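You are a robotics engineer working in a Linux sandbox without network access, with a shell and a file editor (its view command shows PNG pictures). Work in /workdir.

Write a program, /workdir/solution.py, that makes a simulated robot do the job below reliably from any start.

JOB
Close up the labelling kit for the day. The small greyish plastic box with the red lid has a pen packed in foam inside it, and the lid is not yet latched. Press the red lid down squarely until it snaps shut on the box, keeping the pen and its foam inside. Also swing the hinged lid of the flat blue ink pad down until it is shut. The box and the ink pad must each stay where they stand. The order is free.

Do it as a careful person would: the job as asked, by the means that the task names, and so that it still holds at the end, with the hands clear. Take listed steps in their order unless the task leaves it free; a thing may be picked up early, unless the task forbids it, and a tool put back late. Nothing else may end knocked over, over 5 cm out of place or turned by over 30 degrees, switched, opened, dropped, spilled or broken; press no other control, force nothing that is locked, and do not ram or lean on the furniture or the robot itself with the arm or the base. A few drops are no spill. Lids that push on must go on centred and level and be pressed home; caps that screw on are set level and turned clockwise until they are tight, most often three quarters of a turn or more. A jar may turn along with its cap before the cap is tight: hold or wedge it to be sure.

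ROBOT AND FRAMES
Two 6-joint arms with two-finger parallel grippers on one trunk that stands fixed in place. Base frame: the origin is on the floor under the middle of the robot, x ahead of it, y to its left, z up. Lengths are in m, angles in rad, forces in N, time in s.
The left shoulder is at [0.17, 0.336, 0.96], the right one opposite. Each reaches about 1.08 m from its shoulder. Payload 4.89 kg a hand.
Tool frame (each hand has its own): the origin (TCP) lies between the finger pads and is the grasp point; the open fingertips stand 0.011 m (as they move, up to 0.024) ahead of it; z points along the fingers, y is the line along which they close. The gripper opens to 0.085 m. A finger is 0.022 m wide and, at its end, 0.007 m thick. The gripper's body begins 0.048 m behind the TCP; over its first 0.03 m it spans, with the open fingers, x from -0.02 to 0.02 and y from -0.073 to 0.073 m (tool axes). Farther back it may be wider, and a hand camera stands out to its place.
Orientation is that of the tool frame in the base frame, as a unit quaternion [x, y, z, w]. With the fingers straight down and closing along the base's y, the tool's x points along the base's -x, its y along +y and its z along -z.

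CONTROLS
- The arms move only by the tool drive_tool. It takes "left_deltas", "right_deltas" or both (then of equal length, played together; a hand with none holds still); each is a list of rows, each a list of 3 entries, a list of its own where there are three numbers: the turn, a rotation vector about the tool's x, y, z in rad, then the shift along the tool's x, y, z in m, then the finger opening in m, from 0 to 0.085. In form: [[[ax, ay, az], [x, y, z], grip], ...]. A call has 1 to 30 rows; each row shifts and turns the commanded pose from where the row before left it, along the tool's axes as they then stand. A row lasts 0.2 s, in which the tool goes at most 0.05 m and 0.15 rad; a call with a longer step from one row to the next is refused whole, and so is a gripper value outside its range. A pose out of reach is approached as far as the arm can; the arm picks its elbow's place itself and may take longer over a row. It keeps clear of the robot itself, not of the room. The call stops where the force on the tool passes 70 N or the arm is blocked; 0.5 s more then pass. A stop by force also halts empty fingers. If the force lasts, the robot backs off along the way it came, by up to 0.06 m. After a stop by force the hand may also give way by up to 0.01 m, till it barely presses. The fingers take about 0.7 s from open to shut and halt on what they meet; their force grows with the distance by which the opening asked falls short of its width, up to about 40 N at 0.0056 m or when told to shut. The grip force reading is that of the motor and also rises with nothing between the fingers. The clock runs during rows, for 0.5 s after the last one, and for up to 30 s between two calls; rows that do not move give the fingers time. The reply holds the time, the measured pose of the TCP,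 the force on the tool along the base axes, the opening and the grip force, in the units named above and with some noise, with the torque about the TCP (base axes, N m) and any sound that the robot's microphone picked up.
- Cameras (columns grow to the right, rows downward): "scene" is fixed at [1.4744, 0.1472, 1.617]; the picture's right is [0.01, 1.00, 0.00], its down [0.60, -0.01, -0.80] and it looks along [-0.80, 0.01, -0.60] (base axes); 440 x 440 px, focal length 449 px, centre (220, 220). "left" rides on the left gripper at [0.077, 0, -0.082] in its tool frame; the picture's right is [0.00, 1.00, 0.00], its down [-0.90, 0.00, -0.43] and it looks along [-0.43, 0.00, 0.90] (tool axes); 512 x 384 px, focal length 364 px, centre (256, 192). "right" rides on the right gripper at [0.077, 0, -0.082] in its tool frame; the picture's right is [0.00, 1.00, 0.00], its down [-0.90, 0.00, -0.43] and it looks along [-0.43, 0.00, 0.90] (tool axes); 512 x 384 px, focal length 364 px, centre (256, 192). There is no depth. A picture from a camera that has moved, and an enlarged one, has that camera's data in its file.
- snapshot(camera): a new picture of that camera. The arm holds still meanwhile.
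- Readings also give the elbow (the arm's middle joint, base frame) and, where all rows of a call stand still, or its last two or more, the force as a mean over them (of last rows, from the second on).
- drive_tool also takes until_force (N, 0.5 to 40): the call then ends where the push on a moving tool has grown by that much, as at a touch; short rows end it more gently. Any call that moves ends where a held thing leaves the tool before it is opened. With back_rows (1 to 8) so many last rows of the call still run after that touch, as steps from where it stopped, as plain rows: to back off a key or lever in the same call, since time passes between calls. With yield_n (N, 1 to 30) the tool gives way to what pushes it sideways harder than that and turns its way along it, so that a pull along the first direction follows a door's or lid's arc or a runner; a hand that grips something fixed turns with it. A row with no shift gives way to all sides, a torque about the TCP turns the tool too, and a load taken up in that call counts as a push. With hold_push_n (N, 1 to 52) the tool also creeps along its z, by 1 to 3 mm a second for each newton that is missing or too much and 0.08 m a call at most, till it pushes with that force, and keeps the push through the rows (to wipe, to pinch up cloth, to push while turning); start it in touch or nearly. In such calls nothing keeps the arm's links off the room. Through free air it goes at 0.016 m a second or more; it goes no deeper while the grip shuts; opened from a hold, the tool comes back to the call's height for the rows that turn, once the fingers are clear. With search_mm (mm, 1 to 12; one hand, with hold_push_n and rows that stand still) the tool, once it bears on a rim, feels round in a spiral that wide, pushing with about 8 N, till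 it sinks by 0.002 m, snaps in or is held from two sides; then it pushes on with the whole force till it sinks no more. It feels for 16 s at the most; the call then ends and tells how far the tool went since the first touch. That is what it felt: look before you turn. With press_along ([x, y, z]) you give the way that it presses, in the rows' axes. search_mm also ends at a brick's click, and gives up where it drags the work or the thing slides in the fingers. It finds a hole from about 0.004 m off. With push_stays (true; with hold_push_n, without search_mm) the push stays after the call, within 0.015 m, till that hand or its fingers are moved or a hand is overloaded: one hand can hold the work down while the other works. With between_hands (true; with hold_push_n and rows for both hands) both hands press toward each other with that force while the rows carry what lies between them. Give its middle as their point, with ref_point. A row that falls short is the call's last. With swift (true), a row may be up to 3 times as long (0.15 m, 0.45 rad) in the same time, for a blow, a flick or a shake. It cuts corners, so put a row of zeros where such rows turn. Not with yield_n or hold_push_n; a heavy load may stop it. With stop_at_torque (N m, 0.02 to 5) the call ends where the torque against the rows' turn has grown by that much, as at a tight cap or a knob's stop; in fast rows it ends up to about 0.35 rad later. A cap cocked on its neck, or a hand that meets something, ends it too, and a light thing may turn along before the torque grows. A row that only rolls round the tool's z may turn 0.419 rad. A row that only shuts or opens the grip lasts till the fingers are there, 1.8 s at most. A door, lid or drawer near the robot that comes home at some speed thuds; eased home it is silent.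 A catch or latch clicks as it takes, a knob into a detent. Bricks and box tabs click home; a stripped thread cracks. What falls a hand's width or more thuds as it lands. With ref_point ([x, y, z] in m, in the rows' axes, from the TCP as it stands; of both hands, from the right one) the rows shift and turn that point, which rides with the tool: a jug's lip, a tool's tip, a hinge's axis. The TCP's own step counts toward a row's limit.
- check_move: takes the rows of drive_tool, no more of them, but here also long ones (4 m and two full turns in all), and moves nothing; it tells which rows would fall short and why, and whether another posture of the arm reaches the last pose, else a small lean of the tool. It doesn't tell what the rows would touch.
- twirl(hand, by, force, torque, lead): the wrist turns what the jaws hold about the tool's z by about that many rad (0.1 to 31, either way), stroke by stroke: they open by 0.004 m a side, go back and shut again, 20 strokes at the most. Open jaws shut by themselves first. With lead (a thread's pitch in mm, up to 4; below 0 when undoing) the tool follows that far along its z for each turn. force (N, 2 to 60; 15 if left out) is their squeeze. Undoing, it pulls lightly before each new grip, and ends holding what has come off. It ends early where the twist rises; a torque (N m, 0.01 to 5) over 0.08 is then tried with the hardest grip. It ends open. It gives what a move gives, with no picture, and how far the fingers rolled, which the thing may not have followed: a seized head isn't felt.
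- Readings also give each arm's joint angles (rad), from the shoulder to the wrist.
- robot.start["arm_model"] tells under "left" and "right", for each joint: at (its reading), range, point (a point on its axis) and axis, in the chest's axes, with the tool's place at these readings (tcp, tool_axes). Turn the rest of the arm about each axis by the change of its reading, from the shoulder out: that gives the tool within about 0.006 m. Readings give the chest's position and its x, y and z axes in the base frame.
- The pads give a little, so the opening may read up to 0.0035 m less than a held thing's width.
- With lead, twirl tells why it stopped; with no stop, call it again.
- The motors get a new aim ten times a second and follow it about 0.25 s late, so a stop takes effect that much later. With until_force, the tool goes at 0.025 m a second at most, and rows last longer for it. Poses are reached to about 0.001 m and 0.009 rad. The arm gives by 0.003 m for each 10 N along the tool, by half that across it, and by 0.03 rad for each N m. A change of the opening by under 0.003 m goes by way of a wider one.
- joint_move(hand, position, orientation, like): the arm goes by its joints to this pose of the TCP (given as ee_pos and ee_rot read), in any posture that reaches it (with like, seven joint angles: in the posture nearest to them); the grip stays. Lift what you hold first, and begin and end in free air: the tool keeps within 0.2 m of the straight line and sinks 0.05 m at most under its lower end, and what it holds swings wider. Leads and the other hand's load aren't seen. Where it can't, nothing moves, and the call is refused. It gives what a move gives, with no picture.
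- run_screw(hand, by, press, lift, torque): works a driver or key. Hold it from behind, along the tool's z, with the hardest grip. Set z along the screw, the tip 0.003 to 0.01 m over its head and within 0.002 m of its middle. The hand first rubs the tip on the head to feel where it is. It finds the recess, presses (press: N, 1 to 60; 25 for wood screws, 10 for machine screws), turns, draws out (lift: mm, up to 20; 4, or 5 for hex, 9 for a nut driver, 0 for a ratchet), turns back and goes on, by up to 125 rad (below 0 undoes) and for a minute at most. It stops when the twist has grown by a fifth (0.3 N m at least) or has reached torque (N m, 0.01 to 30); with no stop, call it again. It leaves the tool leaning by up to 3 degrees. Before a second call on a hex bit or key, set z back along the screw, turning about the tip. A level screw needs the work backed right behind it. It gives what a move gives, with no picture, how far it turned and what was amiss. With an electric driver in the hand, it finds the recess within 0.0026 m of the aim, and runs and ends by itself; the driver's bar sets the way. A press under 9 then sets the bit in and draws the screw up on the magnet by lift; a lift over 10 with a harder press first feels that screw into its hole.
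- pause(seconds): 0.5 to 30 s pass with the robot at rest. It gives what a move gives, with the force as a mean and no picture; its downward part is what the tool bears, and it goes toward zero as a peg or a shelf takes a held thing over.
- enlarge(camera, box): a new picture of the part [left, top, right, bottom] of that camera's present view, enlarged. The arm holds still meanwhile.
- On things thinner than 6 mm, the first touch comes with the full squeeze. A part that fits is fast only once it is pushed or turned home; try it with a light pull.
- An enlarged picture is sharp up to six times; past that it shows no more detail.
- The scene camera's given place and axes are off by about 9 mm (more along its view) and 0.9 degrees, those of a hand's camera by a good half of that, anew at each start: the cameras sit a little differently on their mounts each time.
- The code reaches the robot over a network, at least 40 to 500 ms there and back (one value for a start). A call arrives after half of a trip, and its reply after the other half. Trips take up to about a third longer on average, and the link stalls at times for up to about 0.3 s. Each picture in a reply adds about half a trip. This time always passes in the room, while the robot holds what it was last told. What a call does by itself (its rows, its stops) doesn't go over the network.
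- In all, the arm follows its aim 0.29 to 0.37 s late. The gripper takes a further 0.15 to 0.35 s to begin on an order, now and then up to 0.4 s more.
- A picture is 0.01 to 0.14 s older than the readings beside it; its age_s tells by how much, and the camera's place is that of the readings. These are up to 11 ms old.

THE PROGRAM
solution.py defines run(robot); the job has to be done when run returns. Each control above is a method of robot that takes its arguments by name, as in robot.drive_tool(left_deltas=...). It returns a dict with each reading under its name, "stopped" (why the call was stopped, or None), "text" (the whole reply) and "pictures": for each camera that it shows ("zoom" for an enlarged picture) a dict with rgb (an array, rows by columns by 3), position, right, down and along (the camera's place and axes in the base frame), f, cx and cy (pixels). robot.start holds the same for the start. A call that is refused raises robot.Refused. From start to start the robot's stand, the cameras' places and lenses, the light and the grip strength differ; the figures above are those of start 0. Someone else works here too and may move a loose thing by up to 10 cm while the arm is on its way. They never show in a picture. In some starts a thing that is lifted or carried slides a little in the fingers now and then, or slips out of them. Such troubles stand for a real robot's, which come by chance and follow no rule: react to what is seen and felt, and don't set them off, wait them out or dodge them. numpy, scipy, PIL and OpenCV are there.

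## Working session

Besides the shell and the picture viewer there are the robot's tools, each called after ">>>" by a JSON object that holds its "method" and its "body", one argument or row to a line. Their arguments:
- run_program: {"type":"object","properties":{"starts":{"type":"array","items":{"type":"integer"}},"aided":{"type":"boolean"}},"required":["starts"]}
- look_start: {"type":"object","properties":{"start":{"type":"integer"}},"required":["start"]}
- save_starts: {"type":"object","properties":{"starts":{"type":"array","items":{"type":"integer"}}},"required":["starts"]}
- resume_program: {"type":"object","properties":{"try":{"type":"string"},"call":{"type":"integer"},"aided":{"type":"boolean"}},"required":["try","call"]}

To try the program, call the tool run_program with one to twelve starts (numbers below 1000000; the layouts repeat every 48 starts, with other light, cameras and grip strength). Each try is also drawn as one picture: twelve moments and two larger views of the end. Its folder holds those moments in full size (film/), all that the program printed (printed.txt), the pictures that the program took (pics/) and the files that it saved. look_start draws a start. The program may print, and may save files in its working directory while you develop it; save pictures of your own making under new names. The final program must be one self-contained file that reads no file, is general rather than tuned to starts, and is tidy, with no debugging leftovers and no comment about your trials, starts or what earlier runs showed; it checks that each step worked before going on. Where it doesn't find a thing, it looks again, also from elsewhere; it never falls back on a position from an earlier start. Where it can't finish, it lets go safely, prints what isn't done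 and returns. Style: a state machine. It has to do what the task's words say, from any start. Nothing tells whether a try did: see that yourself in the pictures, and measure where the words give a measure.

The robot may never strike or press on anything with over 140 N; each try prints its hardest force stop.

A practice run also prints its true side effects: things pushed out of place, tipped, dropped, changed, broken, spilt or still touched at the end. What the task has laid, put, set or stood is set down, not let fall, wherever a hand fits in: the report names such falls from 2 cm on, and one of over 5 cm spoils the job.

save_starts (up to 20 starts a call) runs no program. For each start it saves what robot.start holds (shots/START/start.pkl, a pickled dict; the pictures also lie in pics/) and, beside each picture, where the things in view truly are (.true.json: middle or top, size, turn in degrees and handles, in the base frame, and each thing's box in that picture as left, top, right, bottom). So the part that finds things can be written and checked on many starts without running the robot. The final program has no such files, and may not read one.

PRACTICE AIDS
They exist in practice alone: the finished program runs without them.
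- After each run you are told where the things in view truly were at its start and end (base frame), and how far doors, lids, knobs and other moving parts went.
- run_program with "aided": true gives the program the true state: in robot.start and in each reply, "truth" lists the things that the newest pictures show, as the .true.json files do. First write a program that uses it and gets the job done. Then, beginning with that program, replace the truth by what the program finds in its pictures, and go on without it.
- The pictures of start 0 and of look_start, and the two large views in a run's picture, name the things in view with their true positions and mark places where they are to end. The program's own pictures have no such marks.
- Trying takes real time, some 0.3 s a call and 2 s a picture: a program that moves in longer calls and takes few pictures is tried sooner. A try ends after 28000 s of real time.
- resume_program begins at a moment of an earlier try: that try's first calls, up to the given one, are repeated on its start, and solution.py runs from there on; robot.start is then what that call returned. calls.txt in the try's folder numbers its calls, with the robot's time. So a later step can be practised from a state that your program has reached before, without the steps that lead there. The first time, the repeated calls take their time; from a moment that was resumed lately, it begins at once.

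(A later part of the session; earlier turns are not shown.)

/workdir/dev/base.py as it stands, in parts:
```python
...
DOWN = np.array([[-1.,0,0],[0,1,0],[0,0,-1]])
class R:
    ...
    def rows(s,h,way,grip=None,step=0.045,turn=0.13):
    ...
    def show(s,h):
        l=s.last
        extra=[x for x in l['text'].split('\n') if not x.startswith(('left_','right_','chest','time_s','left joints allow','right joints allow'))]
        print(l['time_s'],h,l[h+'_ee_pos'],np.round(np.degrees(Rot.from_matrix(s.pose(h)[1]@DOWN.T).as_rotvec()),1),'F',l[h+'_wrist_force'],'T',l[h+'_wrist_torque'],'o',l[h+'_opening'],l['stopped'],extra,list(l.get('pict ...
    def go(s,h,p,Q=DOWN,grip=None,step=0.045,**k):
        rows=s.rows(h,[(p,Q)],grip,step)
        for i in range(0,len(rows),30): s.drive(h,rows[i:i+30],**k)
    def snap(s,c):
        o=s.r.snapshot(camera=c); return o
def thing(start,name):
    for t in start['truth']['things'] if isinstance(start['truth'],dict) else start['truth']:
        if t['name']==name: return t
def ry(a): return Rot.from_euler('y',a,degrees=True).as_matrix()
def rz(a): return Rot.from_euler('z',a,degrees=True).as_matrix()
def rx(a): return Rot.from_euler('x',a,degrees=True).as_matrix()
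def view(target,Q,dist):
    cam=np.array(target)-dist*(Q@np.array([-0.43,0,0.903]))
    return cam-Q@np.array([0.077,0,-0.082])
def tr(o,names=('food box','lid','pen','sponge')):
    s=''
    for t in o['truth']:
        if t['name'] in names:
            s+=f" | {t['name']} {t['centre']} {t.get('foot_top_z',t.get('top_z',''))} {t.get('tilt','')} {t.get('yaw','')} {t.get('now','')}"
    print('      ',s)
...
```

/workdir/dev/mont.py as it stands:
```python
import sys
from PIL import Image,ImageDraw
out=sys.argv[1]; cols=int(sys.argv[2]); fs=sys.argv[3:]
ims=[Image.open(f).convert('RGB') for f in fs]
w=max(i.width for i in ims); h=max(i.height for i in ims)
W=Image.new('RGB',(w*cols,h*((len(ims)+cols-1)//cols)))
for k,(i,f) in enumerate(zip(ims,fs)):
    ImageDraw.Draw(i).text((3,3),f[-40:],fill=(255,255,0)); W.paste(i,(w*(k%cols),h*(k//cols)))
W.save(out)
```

```bash
cd /workdir && d=$(ls -d runs/* | tail -1); cat $d/printed.txt | sed 's/| sponge.*//' | grep -v '^right_\|^left_\|^chest'
```

```text
2.3 left [0.725, 0.2, 1.0902] [  0.1 -54.7   0. ] F [0.2, -0.6, -0.1] T [0.0, 0.0, -0.03] o 0.0852 None [] []
        | food box [0.87, 0.2, 0.931] [0.9, 0.962] 1 -90.0  | lid [0.869, 0.2, 0.959] [0.95, 0.968] 1 -90.0  | pen [0.87, 0.2, 0.911] [0.906, 0.916] 1 -90.0  
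4.3 left [0.8654, 0.1986, 1.0332] [ -0.2 -10.2  -0.1] F [0.8, 0.4, 1.1] T [-0.02, -0.01, -0.01] o 0.0001 None [] []
6.1 left [0.8653, 0.1987, 1.0332] [ -0.2 -10.3   0. ] F [0.1, -0.1, -0.2] T [0.0, 0.03, 0.01] o 0.0001 None [] []
7.9 left [0.8667, 0.2015, 0.9938] [  0.2 -10.   -0.1] F [0.9, 0.5, 0.3] T [0.01, 0.02, -0.03] o 0.0001 None [] []
9.4 left [0.8664, 0.2014, 0.9929] [  0.2 -10.   -0.1] F [-0.3, 0.4, 0.7] T [-0.02, -0.01, 0.01] o 0.0001 None [] []
        | food box [0.87, 0.2, 0.931] [0.9, 0.962] 1 -90.0  | lid [0.869, 0.2, 0.959] [0.95, 0.968] 1 -90.0  | pen [0.87, 0.2, 0.911] [0.906, 0.916] 1 -90.0  
        mean [0.21, -0.28, -0.07]
11.0 left [0.8664, 0.2014, 0.9919] [  0.2 -10.   -0.1] F [0.2, 0.7, -0.3] T [0.03, 0.02, 0.02] o 0.0001 None [] []
        | food box [0.87, 0.2, 0.931] [0.9, 0.962] 1 -90.0  | lid [0.869, 0.2, 0.959] [0.95, 0.968] 1 -90.0  | pen [0.87, 0.2, 0.911] [0.906, 0.916] 1 -90.0  
        mean [0.18, 0.33, -0.02]
12.5 left [0.8665, 0.2014, 0.9907] [  0.2 -10.   -0.1] F [-0.2, -0.5, 0.3] T [0.03, 0.0, -0.02] o 0.0001 None [] []
        | food box [0.87, 0.2, 0.931] [0.9, 0.962] 1 -90.0  | lid [0.869, 0.2, 0.959] [0.95, 0.968] 1 -90.0  | pen [0.87, 0.2, 0.911] [0.906, 0.916] 1 -90.0  
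        mean [-0.18, 0.04, 0.23]
14.0 left [0.8665, 0.2014, 0.9907] [  0.2 -10.   -0.1] F [0.5, -0.7, -0.6] T [0.01, -0.01, 0.02] o 0.0001 None [] []
        | food box [0.87, 0.2, 0.931] [0.9, 0.962] 1 -90.0  | lid [0.869, 0.2, 0.959] [0.95, 0.968] 1 -90.0  | pen [0.87, 0.2, 0.911] [0.906, 0.916] 1 -90.0  
        mean [-0.13, 0.08, 0.03]
15.6 left [0.8666, 0.2015, 0.9908] [  0.2 -10.   -0.1] F [0.2, -0.5, 0.0] T [-0.03, 0.03, -0.02] o 0.0001 None [] []
        | food box [0.87, 0.2, 0.931] [0.9, 0.962] 1 -90.0  | lid [0.869, 0.2, 0.959] [0.95, 0.968] 1 -90.0  | pen [0.87, 0.2, 0.911] [0.906, 0.916] 1 -90.0  
        mean [-0.06, -0.41, -0.08]
17.1 left [0.8664, 0.2013, 0.9899] [  0.2 -10.   -0.1] F [0.0, 0.6, 0.4] T [-0.05, -0.01, -0.01] o 0.0001 None [] []
        | food box [0.87, 0.2, 0.931] [0.9, 0.962] 1 -90.0  | lid [0.869, 0.2, 0.959] [0.95, 0.968] 1 -90.0  | pen [0.87, 0.2, 0.911] [0.906, 0.916] 1 -90.0  
        mean [-0.1, -0.11, -0.18]
18.6 left [0.8664, 0.2013, 0.9899] [  0.2 -10.   -0.1] F [-0.3, -0.1, -0.4] T [0.0, 0.03, -0.02] o 0.0001 None [] []
        | food box [0.87, 0.2, 0.931] [0.9, 0.962] 1 -90.0  | lid [0.869, 0.2, 0.959] [0.95, 0.968] 1 -90.0  | pen [0.87, 0.2, 0.911] [0.906, 0.916] 1 -90.0  
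        mean [-0.14, 0.25, -0.15]
20.1 left [0.8666, 0.2015, 0.989] [  0.2 -10.   -0.1] F [0.4, 0.2, 1.2] T [-0.02, 0.01, -0.02] o 0.0001 None [] []
        | food box [0.87, 0.2, 0.931] [0.9, 0.961] 1 -90.0  | lid [0.869, 0.2, 0.959] [0.95, 0.968] 1 -90.0  | pen [0.87, 0.2, 0.911] [0.906, 0.916] 1 -90.0  
        mean [-0.12, 0.21, 0.4]
21.7 left [0.8666, 0.2014, 0.989] [  0.2 -10.   -0.1] F [0.5, 0.3, 0.3] T [0.0, 0.03, -0.03] o 0.0001 None [] []
        | food box [0.87, 0.2, 0.931] [0.9, 0.961] 1 -90.0  | lid [0.869, 0.2, 0.959] [0.95, 0.968] 1 -90.0  | pen [0.87, 0.2, 0.912] [0.907, 0.918] 1 -90.0  
        mean [0.05, 0.05, 0.47]
23.2 left [0.8667, 0.2014, 0.9888] [  0.2 -10.   -0.1] F [1.0, 0.9, 2.2] T [0.01, -0.01, -0.01] o 0.0001 None [] []
        | food box [0.87, 0.2, 0.931] [0.9, 0.961] 0 -90.0  | lid [0.869, 0.2, 0.959] [0.95, 0.968] 0 -90.0  | pen [0.87, 0.2, 0.913] [0.908, 0.918] 0 -90.0  
        mean [1.0, 0.28, 2.23]
24.7 left [0.8665, 0.2015, 0.9889] [  0.2 -10.   -0.1] F [0.0, 0.6, 4.8] T [0.02, 0.01, -0.02] o 0.0001 None ['heard: snap'] []
        | food box [0.87, 0.2, 0.931] [0.9, 0.961] 1 -90.0  | lid [0.869, 0.2, 0.959] [0.95, 0.968] 1 -90.0  | pen [0.87, 0.2, 0.914] [0.909, 0.919] 1 -90.0  
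        mean [0.13, 0.26, 4.79]
{'heard': 'snap'}
25.6 left [0.8667, 0.2016, 1.0185] [  0.2 -10.   -0.1] F [-0.2, 0.5, -0.5] T [-0.04, -0.01, -0.04] o 0.0001 None [] []
        | food box [0.87, 0.2, 0.931] [0.9, 0.962] 1 -90.0  | lid [0.87, 0.2, 0.96] [0.951, 0.969] 1 -90.0  | pen [0.87, 0.2, 0.915] [0.91, 0.92] 1 -90.0  
        | food box [0.87, 0.2, 0.931] [0.9, 0.962] 1 -90.0  | lid [0.87, 0.2, 0.96] [0.951, 0.969] 1 -90.0  | pen [0.87, 0.2, 0.915] [0.91, 0.92] 1 -90.0  
        | food box [0.87, 0.2, 0.931] [0.9, 0.962] 1 -90.0  | lid [0.87, 0.2, 0.96] [0.951, 0.969] 1 -90.0  | pen [0.87, 0.2, 0.915] [0.91, 0.92] 1 -90.0  
        | food box [0.87, 0.2, 0.931] [0.9, 0.962] 1 -90.0  | lid [0.87, 0.2, 0.96] [0.951, 0.969] 1 -90.0  | pen [0.87, 0.2, 0.915] [0.91, 0.92] 1 -90.0  
        | food box [0.87, 0.2, 0.931] [0.9, 0.962] 1 -90.0  | lid [0.87, 0.2, 0.96] [0.951, 0.969] 1 -90.0  | pen [0.87, 0.2, 0.915] [0.91, 0.92] 1 -90.0  
```

```bash
cd /workdir && cat > dev/e5.py <<'E'
def run(robot):
    r=R(robot)
    N=('ink pad','ink pad lid')
    piv=np.array(thing(robot.start,'ink pad lid')['pivot'])
    Q=rz(80)@ry(-55)@DOWN
    r.go('right',view(piv+[0,0,0.14],Q,0.25),Q)
    r.go('right',view(piv+[-0.02,0,0.03],Q,0.25),Q)
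    tr(robot.enlarge(camera='right',box=[136,102,376,282]),N)
    r.go('right',view(piv+[0,0,0.14],Q,0.25),Q)
    Q=ry(-12)@DOWN
    tip=Q@np.array([0.011,0,0.024])
    def arc(th,rad=0.06,n=0.009):
        a=np.radians(th)
        return piv+rad*np.array([-np.cos(a),0,np.sin(a)])+n*np.array([np.sin(a),0,np.cos(a)])-tip
    s=arc(105)+[0.025,0,0]
    r.go('right',s+[0,0,0.05],Q,grip=0.0)
    r.go('right',s,Q,step=0.02)
    tr(r.snap('right'),N)
    for th in list(range(115,0,-10))+[2,0,-1,-2,-3]:
        r.go('right',arc(th),Q,step=0.003)
        print(th,end=''); tr(r.last,N)
    tr(r.snap('right'),N)
    r.go('right',arc(0)+[0,0,0.05],Q); tr(r.last,N)
    r.go('right',view(piv+[-0.03,0,0.0],DOWN,0.25),DOWN,grip=0.085)
    tr(r.snap('right'),N)
    Q=rz(80)@ry(-55)@DOWN
    r.go('right',view(piv+[0,0,0.14],Q,0.25),Q)
    r.go('right',view(piv+[-0.02,0,0.03],Q,0.25),Q)
    tr(robot.enlarge(camera='right',box=[136,102,376,282]),N)
    r.go('right',view(piv+[0,0,0.14],Q,0.25),Q)
E
cat dev/base.py dev/e5.py > solution.py
```

```text
(no output)
```

>>> {"method": "run_program", "body": {
  "starts": [2],
  "aided": true
}}

```text
start 2: the program ran to its end; ended at 43 s after 32 calls; force stops 0; side effects: none; picture: runs/007_start2/film.png
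truly, at the start (base frame, m): food box middle [0.87, 0.2, 0.931], turned -90.0 degrees; ink pad lid middle [0.826, -0.12, 0.943], turned to 105.1 degrees (shut 0.0, open 180.0); ink pad middle [0.774, -0.12, 0.907], turned -90.0 degrees; lid middle [0.869, 0.2, 0.959], turned -90.0 degrees; pen middle [0.87, 0.2, 0.911], turned -90.0 degrees
truly, at the end (base frame, m): food box middle [0.87, 0.2, 0.931], turned -90.0 degrees; ink pad lid middle [0.771, -0.121, 0.914], turned to -0.0 degrees (shut 0.0, open 180.0); ink pad middle [0.773, -0.121, 0.907], turned -90.0 degrees; kitchen scale tare button middle [1.019, -0.225, 0.919], slid to -0.0 (shut 0.0, open 0.002); kitchen scale middle [1.105, -0.17, 0.909], turned -90.0 degrees; measuring jug middle [1.125, -0.38, 0.972], turned 110.0 degrees; lid middle [0.869, 0.2, 0.959], turned -90.0 degrees; wooden spoon middle [0.99, -0.54, 0.908], turned -12.0 degrees; pen middle [0.87, 0.2, 0.911], turned -90.0 degrees
truly, parts that move: ink pad lid turns from 0 (shut) to 180 (open) degrees: 105.1 at the start, -0 to 105.1 on the way, -0 at the end; kitchen scale tare button slides from 0 (shut) to 2 (open) mm: -0 at the start, -0 to -0 on the way, -0 at the end; end unit drawer slides from 0 (shut) to 475 (open) mm: 0 at the start, 0 to 0 on the way, 0 at the end; right stock cupboard door turns from 0 (shut) to 108 (open) degrees: 0 at the start, 0 to 0 on the way, 0 at the end
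 o 0.0001 None [] []
15        | ink pad lid [0.775, -0.12, 0.925]    16.8 | ink pad [0.774, -0.12, 0.907] [0.9, 0.914] 0 -90.0 
29.4 right [0.7568, -0.1199, 0.9478] [  0.1 -12.1  -0.2] F [0.2, 0.5, 0.6] T [0.04, 0.02, 0.02] o 0.0001 None [] []
5        | ink pad lid [0.773, -0.12, 0.918]    6.4 | ink pad [0.774, -0.12, 0.907] [0.9, 0.914] 0 -90.0 
30.6 right [0.7557, -0.1207, 0.9452] [ -0.3 -12.    0.2] F [0.0, 0.5, 0.4] T [0.0, 0.0, 0.02] o 0.0001 None [] []
2        | ink pad lid [0.772, -0.12, 0.917]    3.8 | ink pad [0.774, -0.12, 0.907] [0.9, 0.914] 0 -90.0 
31.5 right [0.7557, -0.1201, 0.9428] [  0.1 -11.6  -0.3] F [-0.4, 0.2, -0.3] T [-0.01, -0.03, 0.03] o 0.0001 None [] []
0        | ink pad lid [0.772, -0.12, 0.915]    1.4 | ink pad [0.774, -0.12, 0.907] [0.9, 0.914] 0 -90.0 
32.4 right [0.7559, -0.119, 0.9416] [  0.  -12.1   0.2] F [0.3, 1.0, -0.6] T [-0.02, -0.02, 0.0] o 0.0001 None ['heard: thud'] []
-1        | ink pad lid [0.772, -0.12, 0.914]    0.2 | ink pad [0.774, -0.12, 0.907] [0.9, 0.914] 0 -90.0 
33.3 right [0.7558, -0.12, 0.941] [  0.1 -12.1   0.2] F [-0.2, 0.8, 1.2] T [0.05, 0.02, 0.03] o 0.0001 None [] []
-2        | ink pad lid [0.772, -0.12, 0.914]    -0.0 | ink pad [0.774, -0.12, 0.907] [0.9, 0.914] 0 -90.0 
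34.3 right [0.755, -0.1205, 0.9409] [  0.  -12.2  -0.3] F [1.5, -0.5, 3.0] T [-0.02, 0.0, 0.04] o 0.0001 None [] []
-3        | ink pad lid [0.771, -0.121, 0.914]    -0.0 | ink pad [0.773, -0.121, 0.907] [0.9, 0.914] 0 -90.0 
        | ink pad lid [0.771, -0.121, 0.914]    -0.0 | ink pad [0.773, -0.121, 0.907] [0.9, 0.914] 0 -90.0 
35.5 right [0.756, -0.1196, 0.9918] [  0.1 -12.2  -0.3] F [0.2, 0.6, -0.2] T [-0.01, 0.03, -0.01] o 0.0001 None [] []
        | ink pad lid [0.771, -0.121, 0.914]    -0.0 | ink pad [0.773, -0.121, 0.907] [0.9, 0.914] 0 -90.0 
37.3 right [0.7495, -0.121, 1.0506] [-0.1  0.5  0.2] F [0.0, 0.3, 0.0] T [-0.01, 0.02, 0.01] o 0.0852 None [] []
        | ink pad lid [0.771, -0.121, 0.914]    -0.0 | ink pad [0.773, -0.121, 0.907] [0.9, 0.914] 0 -90.0 
40.7 right [0.7875, -0.2519, 1.1072] [ 38.  -45.5  73.6] F [0.3, 0.8, 0.6] T [-0.01, 0.0, 0.02] o 0.0852 None [] []
42.0 right [0.7649, -0.2516, 0.9933] [ 38.1 -45.6  73.5] F [0.3, -0.7, 0.0] T [0.01, -0.01, 0.01] o 0.0852 None [] []
        | ink pad lid [0.771, -0.121, 0.914]    -0.0 | ink pad [0.773, -0.121, 0.907] [0.9, 0.914] 0 -90.0 
43.4 right [0.7874, -0.2556, 1.1058] [ 38.1 -45.4  73.5] F [-0.2, -0.1, -0.1] T [-0.02, -0.02, 0.03] o 0.0852 None [] []
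```

```bash
cd /workdir && d=$(ls -d runs/* | tail -1); cat $d/printed.txt | cut -c1-330;  python3 dev/mont.py dev/m.png 3 $(ls $d/pics/*.png | grep -v 000_)
```

```text
3.3 right [0.7867, -0.252, 1.1036] [ 38.1 -45.8  73.4] F [0.1, -0.9, 0.7] T [-0.03, -0.04, -0.03] o 0.0853 None [] []
4.6 right [0.7662, -0.254, 0.9991] [ 38.3 -45.1  73.3] F [0.3, -0.1, 0.6] T [0.03, 0.04, -0.03] o 0.0853 None [] []
        | ink pad lid [0.826, -0.12, 0.943]    105.1 | ink pad [0.774, -0.12, 0.907] [0.9, 0.914] 0 -90.0 
6.1 right [0.7865, -0.2529, 1.1023] [ 38.2 -45.4  73.2] F [0.0, 0.8, 0.4] T [0.01, 0.0, 0.03] o 0.0853 None [] []
9.2 right [0.8642, -0.1209, 1.0407] [  0.  -12.2   0.3] F [-0.3, 0.3, -0.2] T [0.03, 0.03, 0.01] o 0.0001 None [] []
10.5 right [0.8652, -0.1193, 0.9899] [  0.  -12.2  -0.1] F [0.4, 0.7, 0.7] T [-0.04, -0.01, -0.02] o 0.0001 None [] []
        | ink pad lid [0.826, -0.12, 0.943]    105.1 | ink pad [0.774, -0.12, 0.907] [0.9, 0.914] 0 -90.0 
12.6 right [0.8501, -0.1208, 0.9843] [  0.1 -11.7  -0.1] F [0.5, 0.4, 0.0] T [-0.01, -0.02, -0.01] o 0.0001 None [] []
115        | ink pad lid [0.826, -0.12, 0.943]    105.1 | ink pad [0.774, -0.12, 0.907] [0.9, 0.914] 0 -90.0 
14.1 right [0.8388, -0.1195, 0.9893] [  0.  -12.3  -0.1] F [-0.1, -0.5, 0.3] T [0.0, 0.0, -0.01] o 0.0001 None [] []
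105        | ink pad lid [0.822, -0.12, 0.945]    99.7 | ink pad [0.774, -0.12, 0.907] [0.9, 0.914] 0 -90.0 
15.6 right [0.8306, -0.1194, 0.9934] [  0.1 -11.8  -0.2] F [0.2, -0.1, 0.3] T [-0.02, 0.0, 0.02] o 0.0001 None [] []
95        | ink pad lid [0.818, -0.12, 0.946]    93.4 | ink pad [0.774, -0.12, 0.907] [0.9, 0.914] 0 -90.0 
17.2 right [0.8197, -0.1207, 0.9945] [  0.1 -11.8   0.3] F [0.9, -0.1, 0.0] T [0.01, -0.01, 0.0] o 0.0001 None [] []
85        | ink pad lid [0.813, -0.12, 0.947]    85.0 | ink pad [0.774, -0.12, 0.907] [0.9, 0.914] 0 -90.0 
18.7 right [0.8084, -0.1191, 0.994] [ -0.3 -12.1  -0.1] F [-0.3, -0.1, 0.3] T [-0.02, 0.04, -0.01] o 0.0001 None [] []
75        | ink pad lid [0.807, -0.12, 0.947]    76.2 | ink pad [0.774, -0.12, 0.907] [0.9, 0.914] 0 -90.0 
20.2 right [0.7985, -0.1212, 0.9912] [  0.  -12.2   0.2] F [-1.0, 0.5, 0.1] T [0.05, 0.01, -0.04] o 0.0001 None [] []
65        | ink pad lid [0.8, -0.12, 0.945]    66.2 | ink pad [0.774, -0.12, 0.907] [0.9, 0.914] 0 -90.0 
21.7 right [0.7887, -0.1199, 0.9872] [  0.  -12.2   0.2] F [0.2, -0.5, -0.2] T [0.04, -0.04, 0.01] o 0.0001 None [] []
55        | ink pad lid [0.794, -0.12, 0.943]    56.2 | ink pad [0.774, -0.12, 0.907] [0.9, 0.914] 0 -90.0 
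23.3 right [0.7802, -0.1199, 0.9831] [  0.1 -11.6  -0.3] F [0.9, -0.8, 0.6] T [0.01, 0.0, 0.0] o 0.0001 None [] []
45        | ink pad lid [0.788, -0.12, 0.94]    47.1 | ink pad [0.774, -0.12, 0.907] [0.9, 0.914] 0 -90.0 
24.8 right [0.7722, -0.12, 0.9753] [  0.  -12.1  -0.3] F [0.7, 0.2, -0.8] T [0.01, 0.01, -0.01] o 0.0001 None [] []
35        | ink pad lid [0.783, -0.12, 0.936]    36.5 | ink pad [0.774, -0.12, 0.907] [0.9, 0.914] 0 -90.0 
26.4 right [0.7651, -0.1193, 0.9669] [  0.  -12.1   0.2] F [-0.1, -1.3, -0.3] T [0.02, -0.03, 0.0] o 0.0001 None [] []
25        | ink pad lid [0.779, -0.12, 0.93]    26.3 | ink pad [0.774, -0.12, 0.907] [0.9, 0.914] 0 -90.0 
27.9 right [0.7595, -0.1204, 0.9586] [  0.  -12.1   0.2] F [1.0, -0.4, 0.3] T [0.0, -0.02, 0.03] o 0.0001 None [] []
15        | ink pad lid [0.775, -0.12, 0.925]    16.8 | ink pad [0.774, -0.12, 0.907] [0.9, 0.914] 0 -90.0 
29.4 right [0.7568, -0.1199, 0.9478] [  0.1 -12.1  -0.2] F [0.2, 0.5, 0.6] T [0.04, 0.02, 0.02] o 0.0001 None [] []
5        | ink pad lid [0.773, -0.12, 0.918]    6.4 | ink pad [0.774, -0.12, 0.907] [0.9, 0.914] 0 -90.0 
30.6 right [0.7557, -0.1207, 0.9452] [ -0.3 -12.    0.2] F [0.0, 0.5, 0.4] T [0.0, 0.0, 0.02] o 0.0001 None [] []
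2        | ink pad lid [0.772, -0.12, 0.917]    3.8 | ink pad [0.774, -0.12, 0.907] [0.9, 0.914] 0 -90.0 
31.5 right [0.7557, -0.1201, 0.9428] [  0.1 -11.6  -0.3] F [-0.4, 0.2, -0.3] T [-0.01, -0.03, 0.03] o 0.0001 None [] []
0        | ink pad lid [0.772, -0.12, 0.915]    1.4 | ink pad [0.774, -0.12, 0.907] [0.9, 0.914] 0 -90.0 
32.4 right [0.7559, -0.119, 0.9416] [  0.  -12.1   0.2] F [0.3, 1.0, -0.6] T [-0.02, -0.02, 0.0] o 0.0001 None ['heard: thud'] []
-1        | ink pad lid [0.772, -0.12, 0.914]    0.2 | ink pad [0.774, -0.12, 0.907] [0.9, 0.914] 0 -90.0 
33.3 right [0.7558, -0.12, 0.941] [  0.1 -12.1   0.2] F [-0.2, 0.8, 1.2] T [0.05, 0.02, 0.03] o 0.0001 None [] []
-2        | ink pad lid [0.772, -0.12, 0.914]    -0.0 | ink pad [0.774, -0.12, 0.907] [0.9, 0.914] 0 -90.0 
34.3 right [0.755, -0.1205, 0.9409] [  0.  -12.2  -0.3] F [1.5, -0.5, 3.0] T [-0.02, 0.0, 0.04] o 0.0001 None [] []
-3        | ink pad lid [0.771, -0.121, 0.914]    -0.0 | ink pad [0.773, -0.121, 0.907] [0.9, 0.914] 0 -90.0 
        | ink pad lid [0.771, -0.121, 0.914]    -0.0 | ink pad [0.773, -0.121, 0.907] [0.9, 0.914] 0 -90.0 
35.5 right [0.756, -0.1196, 0.9918] [  0.1 -12.2  -0.3] F [0.2, 0.6, -0.2] T [-0.01, 0.03, -0.01] o 0.0001 None [] []
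        | ink pad lid [0.771, -0.121, 0.914]    -0.0 | ink pad [0.773, -0.121, 0.907] [0.9, 0.914] 0 -90.0 
37.3 right [0.7495, -0.121, 1.0506] [-0.1  0.5  0.2] F [0.0, 0.3, 0.0] T [-0.01, 0.02, 0.01] o 0.0852 None [] []
        | ink pad lid [0.771, -0.121, 0.914]    -0.0 | ink pad [0.773, -0.121, 0.907] [0.9, 0.914] 0 -90.0 
40.7 right [0.7875, -0.2519, 1.1072] [ 38.  -45.5  73.6] F [0.3, 0.8, 0.6] T [-0.01, 0.0, 0.02] o 0.0852 None [] []
42.0 right [0.7649, -0.2516, 0.9933] [ 38.1 -45.6  73.5] F [0.3, -0.7, 0.0] T [0.01, -0.01, 0.01] o 0.0852 None [] []
        | ink pad lid [0.771, -0.121, 0.914]    -0.0 | ink pad [0.773, -0.121, 0.907] [0.9, 0.914] 0 -90.0 
43.4 right [0.7874, -0.2556, 1.1058] [ 38.1 -45.4  73.5] F [-0.2, -0.1, -0.1] T [-0.02, -0.02, 0.03] o 0.0852 None [] []
```

View /workdir/dev/m.png

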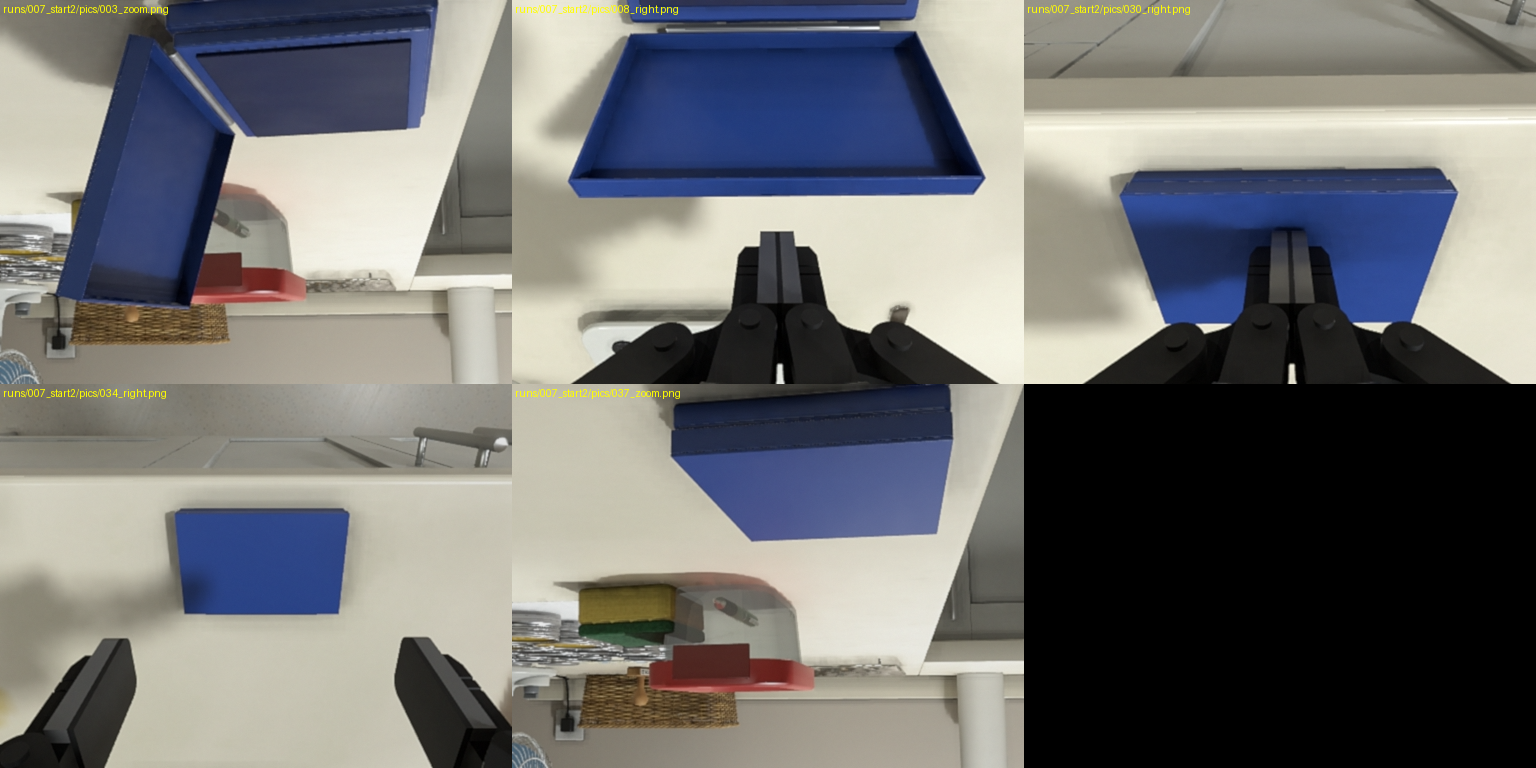

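```bash
cd /workdir && cat > dev/e6.py <<'E'
def run(robot):
    r=R(robot)
    box=np.array(thing(robot.start,'food box')['centre'])
    Q0=ry(-55)@DOWN
    r.go('left',view(box+[0,0,0.1],Q0,0.26),Q0,grip=0.0)
    tr(r.snap('left'))
    def hook():
        H=ry(-60)@rz(-90)@DOWN
        tip=H@np.array([0,0,0.024])
        p=box+[-0.075,0,0.007]
        r.go('left',p+[0,0,0.1]-tip,H)
        r.go('left',p-tip,H,step=0.02)
        r.go('left',p+[0.028,0,0]-tip,H,step=0.003); tr(r.last)
        for dz in (0.008,0.012,0.016,0.020):
            r.go('left',p+[0.029,0,dz]-tip,H,step=0.002); tr(r.last)
        robot.enlarge(camera='scene',box=[70,270,220,420])
        r.go('left',p+[0.028,0,0]-tip,H,step=0.002); tr(r.last)
        r.go('left',p-tip,H,step=0.01)
        r.go('left',p+[0,0,0.12]-tip,H)
    def press(off,f):
        Q=ry(-10)@DOWN
        top=np.array([box[0],box[1],0.968])+off
        tip=Q@np.array([0.011,0,0.024])
        r.go('left',top+[0,0,0.03]-tip,Q)
        r.go('left',top+[0,0,-0.025]-tip,Q,step=0.003,until_force=f); tr(r.last)
        r.go('left',top+[0,0,0.03]-tip,Q)
    hook()
    box=np.array(thing(r.last,'food box')['centre'])
    press(np.array([0,0,0]),12)
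    press(np.array([0,0.06,0]),20)
    press(np.array([0,-0.06,0]),20)
    hook()
E
cat dev/base.py dev/e6.py > solution.py
```

```text
(no output)
```

>>> {"method": "run_program", "body": {
  "starts": [2],
  "aided": true
}}

```text
start 2: the program ran to its end; ended at 62 s after 33 calls; force stops 0; side effects: none; picture: runs/008_start2/film.png
truly, at the start (base frame, m): food box middle [0.87, 0.2, 0.931], turned -90.0 degrees; ink pad lid middle [0.826, -0.12, 0.943], turned to 105.1 degrees (shut 0.0, open 180.0); ink pad middle [0.774, -0.12, 0.907], turned -90.0 degrees; lid middle [0.869, 0.2, 0.959], turned -90.0 degrees; pen middle [0.87, 0.2, 0.911], turned -90.0 degrees
truly, at the end (base frame, m): food box middle [0.879, 0.2, 0.931], turned -91.0 degrees; ink pad lid middle [0.826, -0.12, 0.943], turned to 105.1 degrees (shut 0.0, open 180.0); lid middle [0.878, 0.2, 0.96], turned -91.0 degrees; pen middle [0.879, 0.2, 0.92], turned -91.0 degrees; sponge middle [0.937, 0.164, 0.916]; salve tin middle [1.074, 0.259, 0.912], turned -3.0 degrees; salve tin middle [1.066, 0.336, 0.912], turned -70.0 degrees; ink pad middle [0.774, -0.12, 0.907], turned -90.0 degrees; tin middle [1.072, 0.409, 0.912], turned -90.0 degrees; salve tin middle [1.149, 0.261, 0.912], turned 131.0 degrees; salve tin middle [1.143, 0.336, 0.912], turned 64.0 degrees; tin middle [1.058, 0.492, 0.912], turned -63.0 degrees; spoon middle [1.09, -0.025, 0.909], turned 2.0 degrees; paper towel middle [1.138, 0.388, 0.9]; tin middle [1.139, 0.407, 0.912], turned -7.0 degrees
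truly, parts that move: ink pad lid turns from 0 (shut) to 180 (open) degrees: 105.1 at the start, 105.1 to 105.1 on the way, 105.1 at the end
, 0.923] 1 -90.0 
42.6 left [0.8812, 0.1414, 1.0204] [ 0.  -9.4  0.3] F [0.2, -0.8, 0.1] T [-0.02, -0.04, 0.02] o 0.0001 None [] []
46.1 left [0.7778, 0.1991, 1.0526] [ 46.7 -46.7 -81.2] F [0.3, 0.1, -0.8] T [0.04, -0.04, -0.01] o 0.0001 None [] []
48.1 left [0.7799, 0.2001, 0.9508] [ 46.8 -46.6 -81.2] F [0.1, -0.3, 0.2] T [0.02, -0.05, -0.02] o 0.0001 None [] []
50.6 left [0.8054, 0.1998, 0.9485] [ 46.8 -46.8 -80.7] F [0.1, 0.6, 0.0] T [-0.02, 0.0, -0.01] o 0.0001 None [] []
        | food box [0.876, 0.199, 0.931] [0.9, 0.962] 1 -90.0  | lid [0.876, 0.199, 0.96] [0.951, 0.969] 1 -90.0  | pen [0.876, 0.199, 0.918] [0.913, 0.923] 1 -90.0  | sponge [0.935, 0.164, 0.916] 0.932   
52.3 left [0.8075, 0.1993, 0.9574] [ 46.8 -46.8 -80.7] F [-0.4, -0.4, -0.1] T [0.0, 0.04, 0.0] o 0.0001 None [] []
        | food box [0.877, 0.2, 0.931] [0.9, 0.963] 1 -90.0  | lid [0.877, 0.2, 0.96] [0.951, 0.97] 1 -90.0  | pen [0.877, 0.199, 0.919] [0.912, 0.925] 1 -90.0  | sponge [0.936, 0.164, 0.916] 0.932   
53.7 left [0.8074, 0.2004, 0.9619] [ 46.8 -46.8 -80.7] F [0.3, 0.5, -0.3] T [0.0, 0.04, 0.02] o 0.0001 None [] []
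        | food box [0.878, 0.2, 0.932] [0.899, 0.965] 2 -90.0  | lid [0.879, 0.201, 0.961] [0.95, 0.972] 2 -90.0  | pen [0.878, 0.2, 0.92] [0.913, 0.927] 2 -90.0  | sponge [0.936, 0.164, 0.916] 0.932   
55.0 left [0.8071, 0.2004, 0.9657] [ 46.3 -46.7 -81.3] F [-1.2, 0.2, -0.1] T [0.0, 0.03, 0.02] o 0.0001 None [] []
        | food box [0.878, 0.2, 0.932] [0.899, 0.964] 1 -90.0  | lid [0.879, 0.2, 0.961] [0.95, 0.971] 1 -90.0  | pen [0.878, 0.2, 0.92] [0.913, 0.926] 2 -90.0  | sponge [0.936, 0.164, 0.916] 0.932   
56.3 left [0.8069, 0.2001, 0.9714] [ 47.  -46.4 -81. ] F [-0.7, -0.7, -0.4] T [0.0, 0.0, -0.01] o 0.0001 None [] []
        | food box [0.878, 0.2, 0.932] [0.899, 0.964] 1 -90.0  | lid [0.878, 0.201, 0.961] [0.95, 0.971] 1 -90.0  | pen [0.878, 0.2, 0.92] [0.913, 0.927] 2 -90.0  | sponge [0.936, 0.164, 0.916] 0.932   
59.4 left [0.8065, 0.1992, 0.9505] [ 46.6 -46.7 -80.7] F [-0.5, -0.1, 0.0] T [-0.03, 0.0, -0.03] o 0.0001 None [] []
        | food box [0.879, 0.2, 0.931] [0.9, 0.962] 1 -91.0  | lid [0.878, 0.2, 0.96] [0.951, 0.969] 1 -91.0  | pen [0.879, 0.2, 0.92] [0.914, 0.925] 1 -91.0  | sponge [0.937, 0.164, 0.916] 0.932   
60.7 left [0.7782, 0.2, 0.9498] [ 46.5 -47.1 -81.2] F [-0.1, 0.1, 0.5] T [0.01, -0.01, -0.02] o 0.0001 None [] []
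62.1 left [0.7777, 0.2005, 1.0701] [ 46.7 -46.8 -80.8] F [0.2, 0.1, 1.0] T [-0.04, 0.0, -0.01] o 0.0001 None [] []
```

```bash
cd /workdir && d=$(ls -d runs/* | tail -1); cat $d/printed.txt | sed 's/| sponge.*//; s/stopped in row[^[]*/STOP /; s/stopped in row.*//' | cut -c1-230
```

```text
2.3 left [0.7246, 0.1997, 1.0902] [  0.1 -54.9   0. ] F [0.2, -0.7, -0.1] T [0.0, 0.0, -0.03] o 0.0001 None [] []
        | food box [0.87, 0.2, 0.931] [0.9, 0.962] 1 -90.0  | lid [0.869, 0.2, 0.959] [0.95, 0.968] 1 -90.0  | pen [0.87, 0.2, 0.911] [0.906, 0.916] 1 -90.0  
5.8 left [0.7737, 0.1996, 1.0495] [ 46.6 -46.8 -80.9] F [0.4, 1.0, -0.6] T [-0.01, -0.01, 0.02] o 0.0001 None [] []
7.5 left [0.775, 0.2007, 0.9507] [ 46.7 -46.8 -81. ] F [0.6, -0.1, 0.0] T [0.0, 0.02, 0.02] o 0.0001 None [] []
10.2 left [0.8019, 0.2003, 0.95] [ 46.7 -46.9 -80.9] F [-1.1, 0.3, 0.2] T [0.04, 0.01, 0.01] o 0.0001 None [] []
        | food box [0.871, 0.2, 0.931] [0.9, 0.962] 1 -90.0  | lid [0.871, 0.2, 0.959] [0.95, 0.968] 1 -90.0  | pen [0.871, 0.2, 0.911] [0.906, 0.916] 1 -90.0  
12.0 left [0.8028, 0.1998, 0.9571] [ 46.7 -46.8 -81. ] F [0.4, -0.9, -0.5] T [-0.02, 0.0, 0.02] o 0.0001 None [] []
        | food box [0.872, 0.2, 0.931] [0.9, 0.963] 1 -90.0  | lid [0.873, 0.2, 0.96] [0.95, 0.97] 1 -90.0  | pen [0.871, 0.2, 0.913] [0.907, 0.919] 1 -90.0  
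13.3 left [0.8044, 0.2003, 0.9626] [ 47.  -46.5 -80.7] F [0.2, 1.0, -0.4] T [0.03, 0.03, 0.01] o 0.0001 None [] []
        | food box [0.874, 0.2, 0.933] [0.899, 0.967] 3 -90.0  | lid [0.876, 0.201, 0.962] [0.949, 0.974] 3 -90.0  | pen [0.873, 0.2, 0.915] [0.909, 0.922] 3 -90.0  
14.5 left [0.8028, 0.1993, 0.9655] [ 47.  -46.5 -80.7] F [-1.0, 0.1, 0.6] T [0.03, 0.01, -0.02] o 0.0001 None [] []
        | food box [0.873, 0.2, 0.932] [0.899, 0.964] 2 -90.0  | lid [0.874, 0.2, 0.961] [0.95, 0.972] 2 -90.0  | pen [0.873, 0.2, 0.915] [0.909, 0.921] 2 -90.0  
15.8 left [0.8029, 0.1998, 0.9701] [ 46.4 -47.  -81. ] F [-0.2, -0.3, 0.4] T [0.01, 0.01, 0.0] o 0.0001 None [] []
        | food box [0.873, 0.2, 0.932] [0.899, 0.964] 1 -90.0  | lid [0.874, 0.2, 0.961] [0.95, 0.971] 2 -90.0  | pen [0.873, 0.2, 0.916] [0.909, 0.922] 1 -90.0  
18.8 left [0.8024, 0.1996, 0.9505] [ 46.5 -46.3 -81.4] F [0.0, -0.6, 0.8] T [-0.01, 0.04, 0.0] o 0.0001 None [] []
        | food box [0.874, 0.2, 0.931] [0.9, 0.962] 1 -91.0  | lid [0.875, 0.2, 0.959] [0.95, 0.968] 1 -91.0  | pen [0.875, 0.2, 0.916] [0.91, 0.921] 1 -91.0  
20.1 left [0.7739, 0.2001, 0.949] [ 46.6 -46.9 -80.6] F [0.2, 0.2, 1.1] T [-0.03, -0.01, 0.0] o 0.0001 None [] []
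21.5 left [0.7731, 0.2004, 1.0711] [ 47.2 -46.7 -80.8] F [-0.3, -0.2, -0.8] T [0.01, -0.04, 0.02] o 0.0001 None [] []
25.0 left [0.8826, 0.1989, 1.0239] [-0.1 -9.8 -0.5] F [-0.5, 0.1, -0.3] T [0.0, 0.05, -0.04] o 0.0001 None [] []
28.8 left [0.8809, 0.2004, 0.9897] [  0.  -10.3  -0.1] F [-0.9, 0.9, 1.7] T [0.02, 0.05, 0.0] o 0.0001 STOP ['heard: snap', "
        | food box [0.875, 0.2, 0.931] [0.9, 0.962] 0 -90.0  | lid [0.875, 0.2, 0.96] [0.951, 0.969] 0 -90.0  | pen [0.875, 0.2, 0.916] [0.911, 0.921] 1 -90.0  
29.9 left [0.8807, 0.1996, 1.0203] [ 0.  -9.8 -0.1] F [0.0, 0.7, 0.3] T [-0.03, 0.01, 0.01] o 0.0001 None [] []
31.0 left [0.8819, 0.2602, 1.0243] [-0.1 -9.9  0.3] F [0.5, 0.1, -1.3] T [-0.03, 0.03, -0.03] o 0.0001 None [] []
35.3 left [0.88, 0.2603, 0.9891] [  0.2 -10.2  -0.1] F [-0.4, 0.3, 3.4] T [0.04, 0.01, 0.02] o 0.0001 STOP ["
        | food box [0.875, 0.2, 0.931] [0.9, 0.962] 1 -90.0  | lid [0.875, 0.2, 0.96] [0.951, 0.969] 1 -90.0  | pen [0.875, 0.2, 0.917] [0.911, 0.923] 1 -90.0  
36.2 left [0.8801, 0.2603, 1.0228] [ -0.3 -10.    0. ] F [0.5, 0.9, 0.6] T [0.02, -0.04, -0.04] o 0.0001 None [] []
37.6 left [0.8785, 0.1393, 1.0218] [  0.1 -10.   -0.1] F [0.5, -0.2, 0.0] T [0.05, 0.03, 0.01] o 0.0001 None [] []
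41.7 left [0.8821, 0.1392, 0.9895] [ -0.2 -10.6   0. ] F [-0.4, -0.8, 3.5] T [-0.04, 0.05, -0.04] o 0.0001 STOP ["
        | food box [0.876, 0.199, 0.931] [0.9, 0.961] 1 -90.0  | lid [0.876, 0.199, 0.96] [0.951, 0.969] 1 -90.0  
42.6 left [0.8812, 0.1414, 1.0204] [ 0.  -9.4  0.3] F [0.2, -0.8, 0.1] T [-0.02, -0.04, 0.02] o 0.0001 None [] []
46.1 left [0.7778, 0.1991, 1.0526] [ 46.7 -46.7 -81.2] F [0.3, 0.1, -0.8] T [0.04, -0.04, -0.01] o 0.0001 None [] []
48.1 left [0.7799, 0.2001, 0.9508] [ 46.8 -46.6 -81.2] F [0.1, -0.3, 0.2] T [0.02, -0.05, -0.02] o 0.0001 None [] []
50.6 left [0.8054, 0.1998, 0.9485] [ 46.8 -46.8 -80.7] F [0.1, 0.6, 0.0] T [-0.02, 0.0, -0.01] o 0.0001 None [] []
        | food box [0.876, 0.199, 0.931] [0.9, 0.962] 1 -90.0  | lid [0.876, 0.199, 0.96] [0.951, 0.969] 1 -90.0  | pen [0.876, 0.199, 0.918] [0.913, 0.923] 1 -90.0  
52.3 left [0.8075, 0.1993, 0.9574] [ 46.8 -46.8 -80.7] F [-0.4, -0.4, -0.1] T [0.0, 0.04, 0.0] o 0.0001 None [] []
        | food box [0.877, 0.2, 0.931] [0.9, 0.963] 1 -90.0  | lid [0.877, 0.2, 0.96] [0.951, 0.97] 1 -90.0  | pen [0.877, 0.199, 0.919] [0.912, 0.925] 1 -90.0  
53.7 left [0.8074, 0.2004, 0.9619] [ 46.8 -46.8 -80.7] F [0.3, 0.5, -0.3] T [0.0, 0.04, 0.02] o 0.0001 None [] []
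        | food box [0.878, 0.2, 0.932] [0.899, 0.965] 2 -90.0  | lid [0.879, 0.201, 0.961] [0.95, 0.972] 2 -90.0  | pen [0.878, 0.2, 0.92] [0.913, 0.927] 2 -90.0  
55.0 left [0.8071, 0.2004, 0.9657] [ 46.3 -46.7 -81.3] F [-1.2, 0.2, -0.1] T [0.0, 0.03, 0.02] o 0.0001 None [] []
        | food box [0.878, 0.2, 0.932] [0.899, 0.964] 1 -90.0  | lid [0.879, 0.2, 0.961] [0.95, 0.971] 1 -90.0  | pen [0.878, 0.2, 0.92] [0.913, 0.926] 2 -90.0  
56.3 left [0.8069, 0.2001, 0.9714] [ 47.  -46.4 -81. ] F [-0.7, -0.7, -0.4] T [0.0, 0.0, -0.01] o 0.0001 None [] []
        | food box [0.878, 0.2, 0.932] [0.899, 0.964] 1 -90.0  | lid [0.878, 0.201, 0.961] [0.95, 0.971] 1 -90.0  | pen [0.878, 0.2, 0.92] [0.913, 0.927] 2 -90.0  
59.4 left [0.8065, 0.1992, 0.9505] [ 46.6 -46.7 -80.7] F [-0.5, -0.1, 0.0] T [-0.03, 0.0, -0.03] o 0.0001 None [] []
        | food box [0.879, 0.2, 0.931] [0.9, 0.962] 1 -91.0  | lid [0.878, 0.2, 0.96] [0.951, 0.969] 1 -91.0  | pen [0.879, 0.2, 0.92] [0.914, 0.925] 1 -91.0  
60.7 left [0.7782, 0.2, 0.9498] [ 46.5 -47.1 -81.2] F [-0.1, 0.1, 0.5] T [0.01, -0.01, -0.02] o 0.0001 None [] []
62.1 left [0.7777, 0.2005, 1.0701] [ 46.7 -46.8 -80.8] F [0.2, 0.1, 1.0] T [-0.04, 0.0, -0.01] o 0.0001 None [] []
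```

```bash
cd /workdir && cat > dev/e7.py <<'E'
def run(robot):
    r=R(robot)
    box=np.array(thing(robot.start,'food box')['centre'])
    Q0=ry(-55)@DOWN
    r.go('left',view(box+[0,0,0.1],Q0,0.26),Q0,grip=0.0)
    tr(r.snap('left'))
    QL=ry(-20)@rx(-25)@DOWN; QR=ry(-20)@rx(25)@DOWN
    def both(dy,z,step,n=None):
        a=r.rows('left',[(np.array([box[0],box[1]+dy,z])-QL@[0,0,0.024],QL)],0.0,step)
        b=r.rows('right',[(np.array([box[0],box[1]-dy,z])-QR@[0,0,0.024],QR)],0.0,step)
        m=max(len(a),len(b)); a+=[[Z,Z,0.0]]*(m-len(a)); b+=[[Z,Z,0.0]]*(m-len(b))
        r.last=robot.drive_tool(left_deltas=a,right_deltas=b); r.show('left'); tr(r.last)
    def lift():
        both(0.115,1.05,0.04); both(0.115,0.957,0.02); both(0.092,0.957,0.004); both(0.086,0.957,0.002)
        d=0.002
        for i in range(4):
            r.last=robot.drive_tool(left_deltas=[[Z,(QL.T@[0,0,d]).tolist(),0.0]]*1,right_deltas=[[Z,(QR.T@[0,0,d]).tolist(),0.0]]*1); r.show('left'); tr(r.last)
        r.last=robot.drive_tool(left_deltas=[[Z,(QL.T@[0,0,-d]).tolist(),0.0]]*4,right_deltas=[[Z,(QR.T@[0,0,-d]).tolist(),0.0]]*4); r.show('left'); tr(r.last)
        both(0.115,0.957,0.004); both(0.2,1.05,0.04)
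    def press(off,f):
        Q=ry(-10)@DOWN
        top=np.array([box[0],box[1],0.968])+off
        tip=Q@np.array([0.011,0,0.024])
        r.go('left',top+[0,0,0.03]-tip,Q)
        r.go('left',top+[0,0,-0.025]-tip,Q,step=0.003,until_force=f); tr(r.last)
        r.go('left',top+[0,0,0.03]-tip,Q)
    lift()
    press(np.array([0,0,0]),12)
    lift()
E
cat dev/base.py dev/e7.py > solution.py
```

```text
(no output)
```

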